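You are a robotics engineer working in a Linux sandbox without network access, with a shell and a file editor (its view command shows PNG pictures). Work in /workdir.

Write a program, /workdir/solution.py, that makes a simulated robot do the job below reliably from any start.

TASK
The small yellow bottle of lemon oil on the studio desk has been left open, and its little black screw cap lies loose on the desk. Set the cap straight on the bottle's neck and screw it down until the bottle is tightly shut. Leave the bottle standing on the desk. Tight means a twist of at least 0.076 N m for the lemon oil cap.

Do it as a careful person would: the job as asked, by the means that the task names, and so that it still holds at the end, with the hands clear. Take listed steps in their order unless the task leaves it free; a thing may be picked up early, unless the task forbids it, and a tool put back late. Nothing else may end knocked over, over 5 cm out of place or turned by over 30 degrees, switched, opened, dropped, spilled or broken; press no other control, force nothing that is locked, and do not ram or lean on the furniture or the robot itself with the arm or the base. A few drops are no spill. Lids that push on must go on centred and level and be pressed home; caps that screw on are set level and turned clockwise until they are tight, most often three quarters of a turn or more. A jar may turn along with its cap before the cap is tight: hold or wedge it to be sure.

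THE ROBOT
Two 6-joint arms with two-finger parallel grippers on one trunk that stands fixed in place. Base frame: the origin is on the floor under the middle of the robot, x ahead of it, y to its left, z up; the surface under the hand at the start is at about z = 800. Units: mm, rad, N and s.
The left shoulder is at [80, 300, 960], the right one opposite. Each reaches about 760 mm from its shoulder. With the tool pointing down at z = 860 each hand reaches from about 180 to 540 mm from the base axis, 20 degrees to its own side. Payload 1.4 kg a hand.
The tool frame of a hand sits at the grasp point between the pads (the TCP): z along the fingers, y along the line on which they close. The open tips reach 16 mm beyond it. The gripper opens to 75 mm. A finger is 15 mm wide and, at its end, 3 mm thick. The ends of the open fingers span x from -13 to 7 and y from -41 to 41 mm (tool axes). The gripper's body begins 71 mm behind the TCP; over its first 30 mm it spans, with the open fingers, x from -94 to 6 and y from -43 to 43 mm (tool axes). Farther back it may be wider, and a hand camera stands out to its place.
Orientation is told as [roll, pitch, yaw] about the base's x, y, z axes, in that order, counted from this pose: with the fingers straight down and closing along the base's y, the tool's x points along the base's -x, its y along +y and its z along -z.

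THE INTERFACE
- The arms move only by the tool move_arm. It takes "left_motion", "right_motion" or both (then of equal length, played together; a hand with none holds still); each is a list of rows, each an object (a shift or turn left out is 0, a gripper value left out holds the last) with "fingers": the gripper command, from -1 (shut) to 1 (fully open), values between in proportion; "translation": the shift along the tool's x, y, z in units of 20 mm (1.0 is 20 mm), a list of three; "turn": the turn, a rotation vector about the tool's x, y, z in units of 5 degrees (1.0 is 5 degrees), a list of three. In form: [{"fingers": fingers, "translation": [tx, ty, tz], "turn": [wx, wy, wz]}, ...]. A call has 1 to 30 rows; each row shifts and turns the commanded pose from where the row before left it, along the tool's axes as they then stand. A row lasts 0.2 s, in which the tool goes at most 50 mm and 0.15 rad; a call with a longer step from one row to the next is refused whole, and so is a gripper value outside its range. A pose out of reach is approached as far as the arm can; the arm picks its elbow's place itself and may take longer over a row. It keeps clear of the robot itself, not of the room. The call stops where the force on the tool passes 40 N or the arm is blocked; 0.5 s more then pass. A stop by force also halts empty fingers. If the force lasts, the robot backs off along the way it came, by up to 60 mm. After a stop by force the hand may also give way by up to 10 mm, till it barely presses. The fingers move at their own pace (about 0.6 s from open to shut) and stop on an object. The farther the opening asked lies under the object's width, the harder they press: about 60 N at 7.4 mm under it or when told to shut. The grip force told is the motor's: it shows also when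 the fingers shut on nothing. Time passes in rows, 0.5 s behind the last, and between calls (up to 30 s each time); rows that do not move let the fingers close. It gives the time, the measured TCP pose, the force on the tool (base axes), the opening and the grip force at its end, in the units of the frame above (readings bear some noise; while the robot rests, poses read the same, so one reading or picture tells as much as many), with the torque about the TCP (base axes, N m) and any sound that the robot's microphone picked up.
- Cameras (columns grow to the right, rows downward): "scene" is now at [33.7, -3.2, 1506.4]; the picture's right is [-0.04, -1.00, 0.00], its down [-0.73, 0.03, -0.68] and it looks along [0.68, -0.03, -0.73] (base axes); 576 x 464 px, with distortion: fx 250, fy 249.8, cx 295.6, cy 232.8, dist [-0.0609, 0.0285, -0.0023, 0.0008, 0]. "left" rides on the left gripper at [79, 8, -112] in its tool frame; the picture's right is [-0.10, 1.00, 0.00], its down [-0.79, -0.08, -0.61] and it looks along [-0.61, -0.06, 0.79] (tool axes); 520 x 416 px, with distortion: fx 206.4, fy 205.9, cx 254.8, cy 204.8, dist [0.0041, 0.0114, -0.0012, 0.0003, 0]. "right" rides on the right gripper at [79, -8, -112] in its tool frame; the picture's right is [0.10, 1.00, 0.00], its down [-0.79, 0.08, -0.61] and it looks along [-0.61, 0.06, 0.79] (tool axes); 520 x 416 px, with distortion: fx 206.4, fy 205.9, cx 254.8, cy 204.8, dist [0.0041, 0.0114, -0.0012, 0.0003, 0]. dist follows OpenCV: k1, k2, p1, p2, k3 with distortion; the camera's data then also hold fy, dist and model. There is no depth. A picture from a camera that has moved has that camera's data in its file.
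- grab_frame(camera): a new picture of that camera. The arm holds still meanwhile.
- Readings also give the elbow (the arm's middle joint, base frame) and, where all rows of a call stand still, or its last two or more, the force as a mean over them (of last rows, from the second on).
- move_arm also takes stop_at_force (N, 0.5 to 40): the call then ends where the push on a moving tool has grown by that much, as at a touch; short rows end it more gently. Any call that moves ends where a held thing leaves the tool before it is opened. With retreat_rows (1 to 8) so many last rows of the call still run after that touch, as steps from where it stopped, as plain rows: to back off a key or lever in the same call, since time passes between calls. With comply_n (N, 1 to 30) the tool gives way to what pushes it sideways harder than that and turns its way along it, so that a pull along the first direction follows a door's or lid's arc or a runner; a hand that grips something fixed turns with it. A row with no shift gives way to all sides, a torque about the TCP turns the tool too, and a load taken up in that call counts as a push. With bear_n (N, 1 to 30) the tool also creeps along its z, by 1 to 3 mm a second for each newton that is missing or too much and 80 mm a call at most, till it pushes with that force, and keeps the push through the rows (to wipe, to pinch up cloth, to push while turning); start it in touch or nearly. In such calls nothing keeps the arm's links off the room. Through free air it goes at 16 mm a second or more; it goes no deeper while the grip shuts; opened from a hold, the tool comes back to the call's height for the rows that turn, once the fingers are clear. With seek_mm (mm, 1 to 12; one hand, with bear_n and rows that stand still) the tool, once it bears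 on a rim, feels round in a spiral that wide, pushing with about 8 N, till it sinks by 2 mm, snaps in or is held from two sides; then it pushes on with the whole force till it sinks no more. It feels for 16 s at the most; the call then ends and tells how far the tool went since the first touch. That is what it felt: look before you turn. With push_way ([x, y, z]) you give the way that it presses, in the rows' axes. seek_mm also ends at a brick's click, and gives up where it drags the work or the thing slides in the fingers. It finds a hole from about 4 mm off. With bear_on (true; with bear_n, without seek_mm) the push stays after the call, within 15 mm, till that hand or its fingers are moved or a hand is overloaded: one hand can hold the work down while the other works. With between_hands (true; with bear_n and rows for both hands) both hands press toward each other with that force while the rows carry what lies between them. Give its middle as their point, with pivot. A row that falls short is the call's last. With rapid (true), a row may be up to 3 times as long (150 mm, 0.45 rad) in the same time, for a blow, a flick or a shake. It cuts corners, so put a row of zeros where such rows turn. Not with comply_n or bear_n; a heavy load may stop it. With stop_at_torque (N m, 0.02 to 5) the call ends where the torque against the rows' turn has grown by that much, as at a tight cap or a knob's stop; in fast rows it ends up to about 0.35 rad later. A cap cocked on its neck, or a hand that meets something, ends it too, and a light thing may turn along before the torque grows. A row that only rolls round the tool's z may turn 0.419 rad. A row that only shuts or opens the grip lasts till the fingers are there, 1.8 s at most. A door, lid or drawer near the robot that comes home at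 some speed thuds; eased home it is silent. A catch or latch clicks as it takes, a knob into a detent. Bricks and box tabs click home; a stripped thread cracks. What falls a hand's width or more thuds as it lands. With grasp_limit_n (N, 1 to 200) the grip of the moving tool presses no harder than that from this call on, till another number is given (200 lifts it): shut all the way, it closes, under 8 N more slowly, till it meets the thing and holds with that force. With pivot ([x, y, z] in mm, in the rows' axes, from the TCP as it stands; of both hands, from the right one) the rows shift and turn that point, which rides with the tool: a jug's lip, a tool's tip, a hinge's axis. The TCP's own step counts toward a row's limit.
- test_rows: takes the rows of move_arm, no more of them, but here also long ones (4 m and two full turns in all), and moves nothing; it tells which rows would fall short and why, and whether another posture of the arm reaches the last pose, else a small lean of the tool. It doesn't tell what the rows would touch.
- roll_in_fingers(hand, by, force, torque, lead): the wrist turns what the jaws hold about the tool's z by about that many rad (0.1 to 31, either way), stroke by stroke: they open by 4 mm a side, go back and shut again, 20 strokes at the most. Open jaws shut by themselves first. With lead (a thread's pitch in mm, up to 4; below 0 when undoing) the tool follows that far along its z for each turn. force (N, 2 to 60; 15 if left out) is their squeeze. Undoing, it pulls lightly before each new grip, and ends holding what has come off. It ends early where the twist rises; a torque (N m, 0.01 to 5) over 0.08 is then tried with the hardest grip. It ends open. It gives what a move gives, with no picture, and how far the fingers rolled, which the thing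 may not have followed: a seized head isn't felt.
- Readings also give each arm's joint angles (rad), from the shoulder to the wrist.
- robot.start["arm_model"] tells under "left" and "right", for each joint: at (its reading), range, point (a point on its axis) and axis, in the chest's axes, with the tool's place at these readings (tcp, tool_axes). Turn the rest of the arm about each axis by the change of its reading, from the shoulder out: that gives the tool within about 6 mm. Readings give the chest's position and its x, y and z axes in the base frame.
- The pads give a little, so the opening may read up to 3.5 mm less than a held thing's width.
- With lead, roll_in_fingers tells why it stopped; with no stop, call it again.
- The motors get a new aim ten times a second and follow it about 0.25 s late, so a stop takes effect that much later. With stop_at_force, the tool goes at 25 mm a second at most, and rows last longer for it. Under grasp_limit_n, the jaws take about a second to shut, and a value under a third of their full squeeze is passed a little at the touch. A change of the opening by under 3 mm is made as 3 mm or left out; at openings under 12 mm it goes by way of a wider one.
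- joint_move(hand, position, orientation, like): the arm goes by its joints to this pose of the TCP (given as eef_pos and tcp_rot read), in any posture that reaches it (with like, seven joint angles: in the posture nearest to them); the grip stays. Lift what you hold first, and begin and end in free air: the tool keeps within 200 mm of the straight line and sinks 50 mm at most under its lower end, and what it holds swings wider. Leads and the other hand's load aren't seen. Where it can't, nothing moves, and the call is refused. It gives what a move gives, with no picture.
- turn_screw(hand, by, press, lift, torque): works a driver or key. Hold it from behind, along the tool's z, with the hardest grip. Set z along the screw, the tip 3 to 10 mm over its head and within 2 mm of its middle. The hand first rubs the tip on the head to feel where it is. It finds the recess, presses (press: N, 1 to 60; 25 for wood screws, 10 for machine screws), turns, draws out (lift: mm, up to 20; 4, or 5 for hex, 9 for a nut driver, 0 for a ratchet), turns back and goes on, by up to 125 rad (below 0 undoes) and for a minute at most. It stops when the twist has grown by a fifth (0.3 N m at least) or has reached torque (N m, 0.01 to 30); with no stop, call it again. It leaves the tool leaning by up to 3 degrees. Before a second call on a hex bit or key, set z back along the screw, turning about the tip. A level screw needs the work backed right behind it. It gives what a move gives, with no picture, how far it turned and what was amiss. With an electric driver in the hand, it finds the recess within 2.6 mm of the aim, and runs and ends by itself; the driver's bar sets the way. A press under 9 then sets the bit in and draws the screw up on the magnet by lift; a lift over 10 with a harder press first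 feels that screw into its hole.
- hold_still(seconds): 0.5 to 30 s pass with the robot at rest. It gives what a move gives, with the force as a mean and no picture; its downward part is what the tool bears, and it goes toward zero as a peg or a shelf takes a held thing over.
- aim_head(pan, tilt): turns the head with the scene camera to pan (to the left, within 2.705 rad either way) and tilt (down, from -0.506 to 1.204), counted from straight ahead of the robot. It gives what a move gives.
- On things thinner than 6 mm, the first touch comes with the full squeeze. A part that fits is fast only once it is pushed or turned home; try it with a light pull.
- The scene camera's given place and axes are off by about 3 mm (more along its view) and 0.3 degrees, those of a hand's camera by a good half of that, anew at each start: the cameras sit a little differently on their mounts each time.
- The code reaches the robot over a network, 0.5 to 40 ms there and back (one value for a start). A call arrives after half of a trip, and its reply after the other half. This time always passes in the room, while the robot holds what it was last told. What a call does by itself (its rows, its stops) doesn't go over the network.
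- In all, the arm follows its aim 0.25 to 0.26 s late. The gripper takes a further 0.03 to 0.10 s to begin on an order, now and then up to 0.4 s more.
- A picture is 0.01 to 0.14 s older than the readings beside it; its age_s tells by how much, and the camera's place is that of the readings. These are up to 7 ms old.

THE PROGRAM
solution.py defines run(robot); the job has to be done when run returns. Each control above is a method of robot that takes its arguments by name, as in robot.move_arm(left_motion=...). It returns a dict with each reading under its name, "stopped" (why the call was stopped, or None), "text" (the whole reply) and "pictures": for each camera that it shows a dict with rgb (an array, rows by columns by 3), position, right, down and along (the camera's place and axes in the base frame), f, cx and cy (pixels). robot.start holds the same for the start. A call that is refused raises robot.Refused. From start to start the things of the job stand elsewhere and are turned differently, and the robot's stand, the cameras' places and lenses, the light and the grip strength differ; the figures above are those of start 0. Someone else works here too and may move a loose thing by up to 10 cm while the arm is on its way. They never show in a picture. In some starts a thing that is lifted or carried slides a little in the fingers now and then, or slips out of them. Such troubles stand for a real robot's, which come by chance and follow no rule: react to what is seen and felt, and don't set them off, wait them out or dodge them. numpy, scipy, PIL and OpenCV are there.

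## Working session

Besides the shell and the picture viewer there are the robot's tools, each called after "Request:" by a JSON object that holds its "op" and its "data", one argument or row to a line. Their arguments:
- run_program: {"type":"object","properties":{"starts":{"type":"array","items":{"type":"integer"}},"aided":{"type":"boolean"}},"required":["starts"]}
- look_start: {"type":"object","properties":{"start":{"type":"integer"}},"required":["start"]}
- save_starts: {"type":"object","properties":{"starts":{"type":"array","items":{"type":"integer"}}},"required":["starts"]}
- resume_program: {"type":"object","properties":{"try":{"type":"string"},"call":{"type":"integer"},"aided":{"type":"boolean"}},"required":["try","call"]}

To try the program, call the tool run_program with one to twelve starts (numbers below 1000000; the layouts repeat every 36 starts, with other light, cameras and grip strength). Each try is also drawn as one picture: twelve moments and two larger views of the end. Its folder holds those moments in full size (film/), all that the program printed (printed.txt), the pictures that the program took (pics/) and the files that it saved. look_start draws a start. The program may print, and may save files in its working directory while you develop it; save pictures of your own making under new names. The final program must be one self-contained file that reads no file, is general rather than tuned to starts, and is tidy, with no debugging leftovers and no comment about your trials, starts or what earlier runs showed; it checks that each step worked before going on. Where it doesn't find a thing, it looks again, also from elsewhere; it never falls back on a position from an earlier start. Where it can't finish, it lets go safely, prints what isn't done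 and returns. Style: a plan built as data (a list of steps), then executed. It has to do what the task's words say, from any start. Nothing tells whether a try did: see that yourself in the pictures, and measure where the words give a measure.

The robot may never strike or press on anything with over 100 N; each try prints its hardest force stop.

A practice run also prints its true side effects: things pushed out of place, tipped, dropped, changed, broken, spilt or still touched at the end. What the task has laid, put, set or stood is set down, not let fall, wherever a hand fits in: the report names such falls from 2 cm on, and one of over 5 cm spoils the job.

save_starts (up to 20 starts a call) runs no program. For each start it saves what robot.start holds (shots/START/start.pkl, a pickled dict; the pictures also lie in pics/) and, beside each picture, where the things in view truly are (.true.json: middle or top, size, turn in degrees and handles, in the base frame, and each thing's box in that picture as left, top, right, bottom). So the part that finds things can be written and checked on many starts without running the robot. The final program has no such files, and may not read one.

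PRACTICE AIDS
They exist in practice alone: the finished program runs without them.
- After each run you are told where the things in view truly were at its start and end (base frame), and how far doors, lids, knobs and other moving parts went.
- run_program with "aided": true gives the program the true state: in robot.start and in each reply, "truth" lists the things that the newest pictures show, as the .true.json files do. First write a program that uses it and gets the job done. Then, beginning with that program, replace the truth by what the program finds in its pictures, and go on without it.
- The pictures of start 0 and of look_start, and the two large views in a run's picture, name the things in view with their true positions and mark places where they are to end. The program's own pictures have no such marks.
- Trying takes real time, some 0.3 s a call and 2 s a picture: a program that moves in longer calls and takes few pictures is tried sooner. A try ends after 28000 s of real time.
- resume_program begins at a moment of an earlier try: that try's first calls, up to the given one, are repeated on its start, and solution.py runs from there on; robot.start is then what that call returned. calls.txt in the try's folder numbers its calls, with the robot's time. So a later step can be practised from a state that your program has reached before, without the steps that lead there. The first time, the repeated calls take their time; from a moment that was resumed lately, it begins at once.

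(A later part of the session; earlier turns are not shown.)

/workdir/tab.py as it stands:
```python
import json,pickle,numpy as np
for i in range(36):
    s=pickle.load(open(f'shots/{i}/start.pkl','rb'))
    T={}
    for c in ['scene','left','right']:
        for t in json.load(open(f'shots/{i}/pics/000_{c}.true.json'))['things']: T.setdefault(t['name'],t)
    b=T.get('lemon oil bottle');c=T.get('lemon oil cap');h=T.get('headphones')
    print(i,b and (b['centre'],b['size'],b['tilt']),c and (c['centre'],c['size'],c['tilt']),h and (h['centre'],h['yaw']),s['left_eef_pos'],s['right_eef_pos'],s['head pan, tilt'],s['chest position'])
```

```bash
cd /workdir; cat src/c_job.py
```

```text
# --------------------------------------------------------------------- job

Grasp = namedtuple('Grasp', 'height depth opening force looks')
GRASPS = {BOTTLE: Grasp(height=48, depth=-8, opening=75, force=30, looks=(110, 45)),
          CAP: Grasp(height=13.5, depth=9, opening=48, force=40, looks=(80, 28))}

PARK = {'left': (-10, 235, 160), 'right': (13, 220, 145)}
BOTTLE_LEAN = 50
UPRIGHT_REACH = 432
CARRY_HEIGHT = 12
SEAT = 89.0
SET_ROLL, FIRST_ROLL, LAST_ROLL = 80, 98, 23
RUN_PRESS, TIGHT_PRESS = 8, 25
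SURE_TWIST = 0.12


class Job:
    def __init__(self, robot):
        self.robot = robot
        self.left, self.right = Arm(robot, 'left'), Arm(robot, 'right')
        self.bottle = self.cap = self.room = None
        self.capped = False
        self.aside = self.false_gap = 0.0

    # Finding things

    def views(self):
        """Pictures of the desk: from the head, and then from either hand."""
        for pan, tilt in ((0, 1.0), (-0.4, 0.85), (0.4, 1.15)):
            self.robot.aim_head(pan=pan, tilt=tilt)
            yield View(self.robot.grab_frame(camera='scene')['pictures']['scene'])
        for arm in (self.left, self.right):
            yaw = arm.bearing(DESK_GRID.mean(0))
            arm.move(arm.ahead(yaw, 280, 170), facing(yaw, 20))
            view = arm.look()
            self.park(arm)
            yield view

    def survey(self):
        self.bottle = self.cap = None
        for view in self.views():
            if not self.bottle:
                self.bottle = find(view, BOTTLE, DESK_GRID, (10, 0.5, 0.2))
                overview = view
            if not self.bottle:
                continue
            self.capped = bool(find(view, CAP, square(self.bottle.at(SEAT), 8, 2), (10, 3, 0.2)))
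            if not (self.capped or self.left.holding):
                self.cap = find(view, CAP, DESK_GRID, (10, 0.5, 0.2))
            if self.cap or self.capped or self.left.holding:
                self.room = free_room(overview, self.bottle, self.cap)
                return
        raise Trouble(f'the {"cap" if self.bottle else "bottle"} is not to be seen')

    def locate(self, arm, shape, foot):
        view = arm.look()
        pose = find(view, shape, square(foot, 30, 2), (10, 8, 4 if shape is BOTTLE else 2))
        if not pose:
            raise Trouble(f'the {shape.name} is not where it was')
        return arm.level_by(pose) if shape is BOTTLE and arm is self.left else pose

    # Handling things

    def park(self, arm):
        yaw, reach, height = PARK[arm.side]
        if np.linalg.norm(arm.position - arm.ahead(yaw, reach, height)) < 20:
            return
        now = arm.bearing(arm.position)
        rise = max(DESK + height - 10 - arm.position[2], 0)
        arm.shift(rise * UP - 0.3 * rise * heading(now))
        arm.move(arm.ahead(now, min(arm.reach(arm.position), 300), height), facing(now, 10))
        arm.move(arm.ahead(yaw, reach, height), facing(yaw))

    def take(self, arm, shape, pose, lean):
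        """Come in along the arm's own line, look twice on the way, and grip."""
        grasp, yaw = GRASPS[shape], arm.bearing(pose.foot)
        axes, back = facing(yaw, lean), -facing(yaw, 0.6 * lean)[:, 2]

        def place(distance):
            return pose.at(grasp.height) - grasp.depth * axes[:, 2] + distance * back

        arm.open(grasp.opening)
        if arm.reach(arm.position) < 280:
            arm.move(arm.ahead(yaw, 260, 150), facing(yaw, lean / 3))
            arm.move(arm.ahead(yaw, min(arm.reach(place(110)), 330 + 3 * lean), 150), axes)
        for distance in grasp.looks:
            arm.settle(place(distance), axes, within=3 if distance > 50 else 1.5)
            if shape is CAP and distance > 50:
                bottle = find(arm.look(), BOTTLE, square(self.bottle.foot, 30, 3), (10, 8, 4))
                if bottle:
                    self.bottle = arm.level_by(bottle)
            pose = self.locate(arm, shape, pose.foot * [1, 1, 0] + DESK * UP)
        arm.settle(place(0), axes, within=1, pace=10)
        arm.grip(shape, grasp.force)

    def carry(self, arm, stops, lean):
        """Carry the held thing low over the desk along these points, and stand it at the last."""
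        standing = arm.position[2]
        height = (standing + CARRY_HEIGHT) * UP
        arm.settle(arm.position + CARRY_HEIGHT * UP, arm.axes, within=3, pace=10)
        for stop in stops:
            start, goal = arm.position, stop * [1, 1, 0] + height
            for place in np.linspace(start, goal, int(level_distance(start, goal) / 50) + 2)[1:]:
                arm.move(place, facing(arm.bearing(place), lean), pace=10)
        self.set_down(arm)
        back = -facing(arm.bearing(arm.position), 0.6 * lean)[:, 2]
        arm.shift(60 * back, pace=10)

    def set_down(self, arm):
        arm.lower()
        arm.open(GRASPS[arm.holding].opening)

    def margin(self, feet):
        """How well each of these places suits the bottle; above 0 it will do."""
        cells = [level_distance(DESK_GRID, foot).argmin() for foot in feet]
        margins = [(self.room[cells] - 30) / 25, (UPRIGHT_REACH - self.left.reach(feet)) / 30]
        if self.cap:
            yaw = self.left.bearing(self.cap.foot)
            lane = self.left.ahead(yaw, 240, 0), self.cap.foot + 50 * heading(yaw)
            margins.append((level_distance(feet, nearest_on_way(*lane, feet)) - 68) / 35)
        return np.min(margins, axis=0)

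    # The steps of the plan

    def look_over_desk(self):
        self.park(self.left)
        self.park(self.right)
        self.survey()

    def bring_bottle(self):
        start = self.bottle.foot
        if self.margin(start[None])[0] > 0.1:
            return
        spots = DESK_GRID[np.abs(self.left.reach(DESK_GRID) - 390) < 40]
        merit = np.minimum(self.margin(spots), 1) - level_distance(spots, start) / 2000
        stops = [spots[merit.argmax()]]
        if self.cap:
            passing = nearest_on_way(start, stops[0], self.cap.foot) - self.cap.foot
            if np.linalg.norm(passing) < 60:
                stops.insert(0, self.cap.foot + 80 * unit(passing))
        stops[-1] = stops[-1] + 6 * heading(self.right.bearing(stops[-1]))
        self.take(self.right, BOTTLE, self.bottle, BOTTLE_LEAN)
        self.carry(self.right, stops, BOTTLE_LEAN)
        self.look_over_desk()
        if self.margin(self.bottle.foot[None])[0] < -0.2:
            raise Trouble('the bottle does not stand within reach and clear of the cap')

    def bring_cap(self):
        arm = self.left
        if not self.cap or arm.reach(self.cap.foot) < UPRIGHT_REACH:
            return
        lean = np.clip((arm.reach(self.cap.foot) - 400) / 5.3, 10, 50)
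        spot = arm.ahead(arm.bearing(self.cap.foot), 410, 0)
        self.take(arm, CAP, self.cap, lean)
        self.carry(arm, [spot], lean)
        self.cap = Pose(spot, UP)

    def pick_cap(self):
        if self.cap:
            self.take(self.left, CAP, self.cap, 0)
            self.cap = None

    def see_held_cap(self, view):
        arm = self.left
        foot = arm.position + arm.axes @ [0, 0, GRASPS[CAP].depth + GRASPS[CAP].height]
        cap, support = fit(view, CAP, Pose(foot, -arm.axes[:, 2]), (4, 3, 2))
        if support < 0.5:
            raise Trouble('the cap does not sit well in the fingers')
        self.aside = (cap.foot - arm.position) @ arm.axes[:, 1]
        return cap

    def hover(self):
        """Bring the left hand level above the bottle, a little beyond it, so that the top shows."""
        arm, height = self.left, BOTTLE.height + 46
        now, yaw = arm.bearing(arm.position), arm.bearing(self.bottle.foot) + SET_ROLL
        arm.settle(arm.ahead(now, min(arm.reach(arm.position), 385), height), facing(now), within=4)
        for beyond in (25, 12):
            arm.settle(self.bottle.at(height) + beyond * heading(yaw), facing(yaw), within=3)
            self.bottle = self.locate(arm, BOTTLE, self.bottle.foot)

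    def aim_cap(self):
        """The way from the middle of the held cap's rim to the middle of the neck's top."""
        view = self.left.look()
        cap = self.see_held_cap(view)
        bottle, support = fit(view, BOTTLE, self.bottle, (3, 3, 0.1), CAP.solids(cap))
        if support < 0.4:
            raise Trouble('the bottle is not where it was')
        self.bottle = Pose(bottle.foot, UP)
        sight = cap.foot - view.origin
        return self.bottle.at(BOTTLE.height) - cap.foot + self.false_gap * sight / sight[2]

    def feed_cap(self):
        """Steer the cap down by sight. Tells whether it went over the neck."""
        arm, pressed = self.left, 0.0
        for _ in range(50):
            way = self.aim_cap()
            gap, height = max(-way[2], 0), arm.position[2]
            if way[2] > 3.5:
                return True
            if pressed > 7:
                self.false_gap = np.clip(self.false_gap - way[2], -3, 3)
                break
            centred = np.clip(2 - 2 * level_distance(way, 0) / (0.7 + 0.2 * abs(way[2] + 0.5)), -0.3, 1)
            down = centred * min(1.5 + 0.3 * gap, 6)
            arm.shift(way * [0.7, 0.7, 0] - down * UP)
            pressed = max(pressed + down - height + arm.position[2], 0) * (gap < 3)
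        return False

    def set_cap(self):
        arm = self.left
        self.hover()
        if self.capped:
            return
        self.false_gap = 0.0
        for _ in range(6):
            if self.feed_cap():
                break
            arm.settle(arm.position + 6 * UP, arm.axes, within=2, pace=5)
        else:
            raise Trouble('the cap does not go onto the neck')
        self.capped = True
        for _ in range(8):
            way = self.aim_cap()
            if way[2] > BOTTLE.height - SEAT - 4:
                break
            arm.shift(way * [0.5, 0.5, 0] - 3 * UP)
        arm.open(GRASPS[CAP].opening)

    def see_capped_bottle(self):
        """The cap's pose, and how high its rim stands on the bottle."""
        arm = self.left
        view = arm.look()
        cover = CAP.solids(Pose(self.bottle.at(SEAT - 1.5), UP))
        bottle, support = fit(view, BOTTLE, self.bottle, (5, 5, 1), cover)
        cap, cap_support = fit(view, CAP, Pose(bottle.at(SEAT - 1.5), bottle.axis), (0.5, 3, 1))
        if min(support, cap_support) < 0.4:
            raise Trouble('the capped bottle is not where it was')
        self.bottle = arm.level_by(bottle)
        return (cap.foot - bottle.foot) @ bottle.axis

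    def stroke(self, press, step, enough=np.inf):
        """One clockwise stroke of the cap. Gives the greatest lasting twist."""
        arm = self.left
        home = arm.bearing(self.bottle.foot)

        def place(roll):
            return self.bottle.at(SEAT + 20) - self.aside * facing(home + roll)[:, 1]

        arm.open(GRASPS[CAP].opening)
        arm.settle(place(FIRST_ROLL) + 10 * UP, facing(home + FIRST_ROLL + 10), within=3, pace=10)
        self.see_capped_bottle()
        idle = []
        for roll in FIRST_ROLL + np.array([8, 6, 4, 2, 0]):
            arm.move(place(roll), facing(home + roll))
            idle.append(arm.read('ft_torque')[2])
        arm.settle(place(FIRST_ROLL), facing(home + FIRST_ROLL), within=0.7)
        arm.grip(CAP, 60)
        middle, twists = arm.position, [0.0] * 5
        arm.play([{}] * int(4 + press / 2), bear_n=press)
        for roll in np.arange(FIRST_ROLL - step, LAST_ROLL - 0.1, -step):
            arm.shift((middle - arm.position) * [0.5, 0.5, 0], arm.turn_to(facing(home + roll)), bear_n=press)
            twists.append(arm.read('ft_torque')[2] - np.mean(idle))
            if np.mean(twists[-6:]) > enough:
                break
        arm.play([{}] * int(4 + press / 2), bear_n=1)
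        arm.open(GRASPS[CAP].opening)
        return np.convolve(twists, np.ones(6) / 6, 'valid').max()

    def run_cap_down(self):
        for _ in range(3):
            self.stroke(RUN_PRESS, 12.5)

    def tighten_cap(self):
        for _ in range(5):
            if self.stroke(TIGHT_PRESS, 3.75, SURE_TWIST) > SURE_TWIST:
                return
        raise Trouble('the twist does not rise')

    def withdraw(self):
        self.left.shift(12 * UP, pace=5)
        self.see_capped_bottle()
        self.look_over_desk()

    def make_safe(self):
        """Stand what is held low on the desk and let it go; a cap that is held high stays in hand."""
        for arm in (self.left, self.right):
            if not arm.holding or self.capped and arm.holding is CAP:
                arm.open()
            elif arm.position[2] < DESK + BOTTLE.body:
                self.set_down(arm)


PLAN = [('look over the desk', Job.look_over_desk),
        ('stand the bottle within upright reach', Job.bring_bottle),
        ('stand the cap within upright reach', Job.bring_cap),
        ('pick the cap up', Job.pick_cap),
        ('set the cap on the neck', Job.set_cap),
        ('run the cap down', Job.run_cap_down),
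        ('tighten the cap', Job.tighten_cap),
        ('withdraw', Job.withdraw)]


def execute(job, plan):
    """Carry out the steps in their order. Tells whether all of them worked."""
    for name, action in plan:
        try:
            action(job)
        except Trouble as trouble:
            print(f'Could not {name}: {trouble}.')
            return False
    return True


def run(robot):
    job = Job(robot)
    for _ in range(4):
        if execute(job, PLAN):
            print('The bottle is tightly shut.')
            return
        execute(job, [('make safe', Job.make_safe)])
    print('Not done.')
```

```bash
cd /workdir; ls runs | tail -8; cat rep.sh mv.py x1.py last.sh; ls runs/025*5 | head -20; python tab.py | head -40
```

```text
021_start13
022_start13
023_start13
024_start13
025_start0
025_start21
025_start27
025_start5
#!/bin/bash
# rep.sh RUN [pattern]: short log of one run
d=$(ls -d /workdir/runs/$(printf %03d $1)_*); echo $d; grep -E "${2:-PRINT|!|grip|lower|stroke|see_capped|Error|==}" $d/log.txt | cut -c1-${3:-170}; tail -1 $d/calls.txt
import sys; from ovl import *
np.set_printoptions(precision=1,suppress=True,linewidth=200)
from scipy.spatial.transform import Rotation as R
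L=load(sys.argv[1]);a,b=int(sys.argv[2]),int(sys.argv[3])
for n,name,k,r in L['moves']:
    if a<=n<=b and name=='move_arm':
        s='left' if 'left_motion' in k else 'right';rows=k[s+'_motion']
        ax=R.from_euler('xyz',r[s+'_tcp_rot']).as_matrix()@np.diag([-1,1,-1])
        d=ax@sum(np.array(x.get('translation',[0,0,0])) for x in rows)*20
        print(n,s[0],'d',d,'p',np.array(r[s+'_eef_pos']),'rot',np.degrees(r[s+'_tcp_rot']),'F',np.array(r[s+'_ft_force']),'T',np.round(np.array(r[s+'_ft_torque'])*100).astype(int),'w',r[s+'_gripper_width'],{x:y for x,y in k.items() if 'motion' not in x} or '')
def run(robot):
    r=_Proxy(robot)
    def show(x): _log(x['right_eef_pos'],np.degrees(x['right_tcp_rot']),x['right_ft_force'],x['right_gripper_width'],x['time'],x['stopped'],[l for l in x['text'].split('\n') if not l.startswith(('left', 'right', 'chest', 'head', 'time'))]); r.grab_frame(camera='right'); return x
    x=show(r.move_arm(right_motion=[{}]))
    ax=Rotation.from_euler('xyz',x['right_tcp_rot']).as_matrix()@DOWNWARD
    for n in (3,5,5,10):
        show(r.move_arm(right_motion=[{}]*n,bear_n=2,push_way=list(-UP@ax)))
    show(r.move_arm(right_motion=[{'fingers':1}]))
    pickle.dump(_L, open('log.pkl', 'wb'))
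#!/bin/bash
d=$(ls -d /workdir/runs/* | tail -1); echo $d; cut -c1-${1:-200} $d/log.txt; tail -1 $d/calls.txt
calls.txt
film
film.png
log.pkl
log.txt
pics
printed.txt
solution.py
0 ([445.0, -210.0, 852.0], [46.0, 46.0, 104.0], 0) ([530.0, -10.0, 811.0], [22.0, 22.0, 22.0], 0) ([521.0, 245.0, 842.0], -70.0) [397.8, 300.9, 885.1] [397.0, -297.4, 884.0] [-0.04, 0.819] [0.0, 0.1, 960.1]
1 ([545.0, -114.0, 852.0], [46.0, 46.0, 104.0], 0) None ([471.0, 245.0, 842.0], -70.0) [308.6, 298.1, 886.7] [398.8, -300.4, 885.7] [-0.138, 0.7] [0.0, 0.1, 960.1]
2 ([358.0, -119.0, 852.0], [46.0, 46.0, 104.0], 0) None ([421.0, 295.0, 842.0], -70.0) [307.4, 301.9, 885.5] [388.2, -222.3, 884.9] [-0.248, 1.15] [0.0, -0.0, 960.1]
3 ([553.0, -2.0, 852.0], [46.0, 46.0, 104.0], 0) None ([421.0, 295.0, 842.0], -70.0) [306.0, 298.3, 884.4] [387.2, -222.6, 883.0] [0.335, 0.976] [-0.0, 0.2, 960.0]
4 ([504.0, 7.0, 852.0], [46.0, 46.0, 104.0], 0) ([430.0, 40.0, 811.0], [22.0, 22.0, 22.0], 0) ([421.0, 295.0, 842.0], -70.0) [302.2, 302.2, 889.7] [387.7, -221.9, 884.9] [0.197, 1.023] [0.1, 0.0, 960.1]
5 ([401.0, -48.0, 852.0], [46.0, 46.0, 104.0], 0) ([480.0, 40.0, 811.0], [22.0, 22.0, 22.0], 0) ([471.0, 295.0, 842.0], -70.0) [307.9, 298.8, 885.0] [305.7, -300.2, 883.9] [-0.136, 1.049] [0.1, -0.0, 960.0]
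6 ([436.0, -10.0, 852.0], [46.0, 46.0, 104.0], 0) ([530.0, 90.0, 811.0], [22.0, 22.0, 22.0], 0) ([521.0, 345.0, 842.0], -70.0) [394.2, 300.8, 889.3] [308.4, -300.3, 884.3] [0.342, 1.157] [-0.2, -0.0, 959.7]
7 ([565.0, -177.0, 852.0], [46.0, 46.0, 104.0], 0) None ([521.0, 295.0, 842.0], -70.0) [398.8, 298.3, 885.7] [306.6, -299.6, 884.3] [-0.316, 0.789] [0.1, 0.0, 959.8]
8 ([407.0, 6.0, 852.0], [46.0, 46.0, 104.0], 0) ([480.0, 40.0, 811.0], [22.0, 22.0, 22.0], 0) ([471.0, 295.0, 842.0], -70.0) [305.8, 298.3, 884.6] [306.0, -300.9, 884.4] [-0.307, 1.03] [0.1, -0.0, 960.0]
9 ([442.0, -82.0, 852.0], [46.0, 46.0, 104.0], 0) ([480.0, 90.0, 811.0], [22.0, 22.0, 22.0], 0) ([471.0, 345.0, 842.0], -70.0) [305.5, 300.1, 884.6] [306.3, -300.0, 884.3] [0.047, 0.81] [-0.1, 0.1, 960.1]
10 ([496.0, -151.0, 852.0], [46.0, 46.0, 104.0], 0) None ([471.0, 245.0, 842.0], -70.0) [308.1, 300.9, 886.4] [399.0, -299.6, 885.9] [0.007, 1.065] [0.1, 0.0, 960.0]
11 ([587.0, -44.0, 852.0], [46.0, 46.0, 104.0], 0) ([480.0, 40.0, 811.0], [22.0, 22.0, 22.0], 0) ([471.0, 295.0, 842.0], -70.0) [306.8, 299.9, 884.9] [303.6, -300.0, 884.7] [-0.288, 1.08] [0.1, 0.1, 959.9]
12 ([530.0, -104.0, 852.0], [46.0, 46.0, 104.0], 0) ([430.0, 90.0, 811.0], [22.0, 22.0, 22.0], 0) ([421.0, 345.0, 842.0], -70.0) [305.7, 299.5, 885.9] [299.3, -244.7, 884.6] [-0.37, 1.086] [-0.1, -0.0, 960.0]
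13 ([408.0, -105.0, 852.0], [46.0, 46.0, 104.0], 0) ([430.0, 40.0, 811.0], [22.0, 22.0, 22.0], 0) ([421.0, 295.0, 842.0], -70.0) [306.7, 300.4, 884.5] [386.0, -223.2, 883.3] [-0.147, 1.201] [0.0, -0.1, 960.0]
14 ([436.0, -47.0, 852.0], [46.0, 46.0, 104.0], 0) ([480.0, 40.0, 811.0], [22.0, 22.0, 22.0], 0) ([471.0, 295.0, 842.0], -70.0) [307.0, 298.0, 885.1] [305.8, -300.1, 884.0] [0.136, 1.023] [-0.2, 0.1, 960.0]
15 ([536.0, -16.0, 852.0], [46.0, 46.0, 104.0], 0) ([480.0, 40.0, 811.0], [22.0, 22.0, 22.0], 0) ([471.0, 295.0, 842.0], -70.0) [306.5, 300.4, 884.6] [307.2, -299.9, 884.2] [0.339, 0.84] [0.1, 0.0, 960.0]
16 ([398.0, -39.0, 852.0], [46.0, 46.0, 104.0], 0) ([480.0, 40.0, 811.0], [22.0, 22.0, 22.0], 0) ([471.0, 295.0, 842.0], -70.0) [306.6, 300.6, 884.1] [302.8, -300.1, 884.2] [-0.017, 1.138] [-0.1, 0.1, 960.2]
17 ([384.0, -41.0, 852.0], [46.0, 46.0, 104.0], 0) ([480.0, 40.0, 811.0], [22.0, 22.0, 22.0], 0) ([471.0, 295.0, 842.0], -70.0) [305.9, 298.0, 884.6] [303.1, -300.1, 884.4] [0.126, 0.955] [0.1, 0.1, 960.2]
18 ([420.0, -177.0, 852.0], [46.0, 46.0, 104.0], 0) None ([471.0, 245.0, 842.0], -70.0) [308.8, 300.6, 886.4] [398.1, -298.6, 885.4] [-0.288, 1.044] [0.1, -0.0, 960.0]
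19 ([484.0, 21.0, 852.0], [46.0, 46.0, 104.0], 0) ([430.0, 40.0, 811.0], [22.0, 22.0, 22.0], 0) ([421.0, 295.0, 842.0], -70.0) [306.3, 297.9, 885.3] [388.4, -221.7, 884.8] [-0.227, 0.887] [0.0, -0.1, 960.1]
20 ([510.0, -173.0, 852.0], [46.0, 46.0, 104.0], 0) ([530.0, 40.0, 811.0], [22.0, 22.0, 22.0], 0) ([521.0, 295.0, 842.0], -70.0) [396.3, 298.6, 887.6] [305.9, -300.3, 884.3] [-0.386, 1.012] [-0.0, -0.1, 960.0]
21 ([565.0, 72.0, 852.0], [46.0, 46.0, 104.0], 0) ([480.0, 90.0, 811.0], [22.0, 22.0, 22.0], 0) ([471.0, 345.0, 842.0], -70.0) [305.7, 300.7, 885.1] [303.0, -299.8, 884.1] [0.319, 0.918] [-0.1, 0.1, 960.1]
22 ([497.0, -28.0, 852.0], [46.0, 46.0, 104.0], 0) ([430.0, 40.0, 811.0], [22.0, 22.0, 22.0], 0) ([421.0, 295.0, 842.0], -70.0) [306.6, 302.3, 884.3] [388.6, -222.7, 882.6] [-0.321, 1.038] [-0.1, -0.2, 959.9]
23 ([445.0, -8.0, 852.0], [46.0, 46.0, 104.0], 0) ([530.0, 90.0, 811.0], [22.0, 22.0, 22.0], 0) ([521.0, 345.0, 842.0], -70.0) [399.2, 299.7, 886.1] [308.2, -298.7, 884.8] [0.265, 1.155] [0.1, -0.0, 960.0]
24 ([562.0, 17.0, 852.0], [46.0, 46.0, 104.0], 0) ([480.0, 90.0, 811.0], [22.0, 22.0, 22.0], 0) ([471.0, 345.0, 842.0], -70.0) [305.8, 301.9, 884.0] [306.4, -300.1, 884.2] [0.134, 1.059] [0.1, 0.0, 959.9]
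25 ([525.0, 20.0, 852.0], [46.0, 46.0, 104.0], 0) ([430.0, 40.0, 811.0], [22.0, 22.0, 22.0], 0) ([421.0, 295.0, 842.0], -70.0) [307.1, 301.5, 885.4] [386.3, -220.8, 885.0] [0.063, 0.77] [0.0, 0.2, 960.1]
26 ([500.0, -15.0, 852.0], [46.0, 46.0, 104.0], 0) ([430.0, 40.0, 811.0], [22.0, 22.0, 22.0], 0) ([421.0, 295.0, 842.0], -70.0) [305.6, 302.2, 888.7] [392.6, -221.5, 888.2] [-0.157, 1.073] [0.1, 0.1, 959.9]
27 ([487.0, -179.0, 852.0], [46.0, 46.0, 104.0], 0) ([530.0, -10.0, 811.0], [22.0, 22.0, 22.0], 0) ([521.0, 245.0, 842.0], -70.0) [396.9, 300.9, 885.9] [399.1, -299.7, 884.4] [0.134, 0.878] [-0.2, 0.0, 959.9]
28 ([517.0, -76.0, 852.0], [46.0, 46.0, 104.0], 0) ([430.0, 40.0, 811.0], [22.0, 22.0, 22.0], 0) ([421.0, 295.0, 842.0], -70.0) [305.4, 299.9, 887.2] [387.1, -222.5, 883.2] [0.284, 0.939] [0.0, -0.0, 959.9]
29 ([558.0, -14.0, 852.0], [46.0, 46.0, 104.0], 0) ([480.0, 40.0, 811.0], [22.0, 22.0, 22.0], 0) ([471.0, 295.0, 842.0], -70.0) [308.2, 300.2, 884.7] [306.8, -302.3, 884.3] [-0.29, 0.84] [0.0, -0.0, 960.1]
30 ([601.0, -69.0, 852.0], [46.0, 46.0, 104.0], 0) None ([521.0, 295.0, 842.0], -70.0) [398.5, 298.9, 885.7] [306.4, -298.0, 884.3] [-0.262, 0.717] [0.1, 0.1, 960.1]
31 ([439.0, -66.0, 852.0], [46.0, 46.0, 104.0], 0) ([530.0, -10.0, 811.0], [22.0, 22.0, 22.0], 0) ([521.0, 245.0, 842.0], -70.0) [397.2, 301.4, 884.5] [397.7, -303.0, 884.5] [-0.503, 0.908] [-0.0, 0.1, 960.0]
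32 ([505.0, -158.0, 852.0], [46.0, 46.0, 104.0], 0) ([480.0, 40.0, 811.0], [22.0, 22.0, 22.0], 0) ([471.0, 295.0, 842.0], -70.0) [305.5, 299.6, 885.1] [307.0, -299.4, 884.3] [-0.246, 0.932] [0.1, 0.2, 960.0]
33 ([432.0, 7.0, 852.0], [46.0, 46.0, 104.0], 0) ([480.0, 90.0, 811.0], [22.0, 22.0, 22.0], 0) ([471.0, 345.0, 842.0], -70.0) [306.4, 300.0, 884.6] [306.1, -298.3, 884.4] [-0.3, 1.122] [-0.0, -0.0, 959.9]
34 ([404.0, -168.0, 852.0], [46.0, 46.0, 104.0], 0) ([480.0, 40.0, 811.0], [22.0, 22.0, 22.0], 0) ([471.0, 295.0, 842.0], -70.0) [307.0, 297.7, 884.6] [306.0, -299.7, 884.4] [0.154, 0.948] [-0.1, 0.1, 959.9]
35 ([506.0, -184.0, 852.0], [46.0, 46.0, 104.0], 0) ([480.0, 40.0, 811.0], [22.0, 22.0, 22.0], 0) ([471.0, 295.0, 842.0], -70.0) [306.9, 298.6, 885.2] [306.3, -300.2, 884.2] [-0.054, 1.051] [-0.0, 0.1, 960.1]
```

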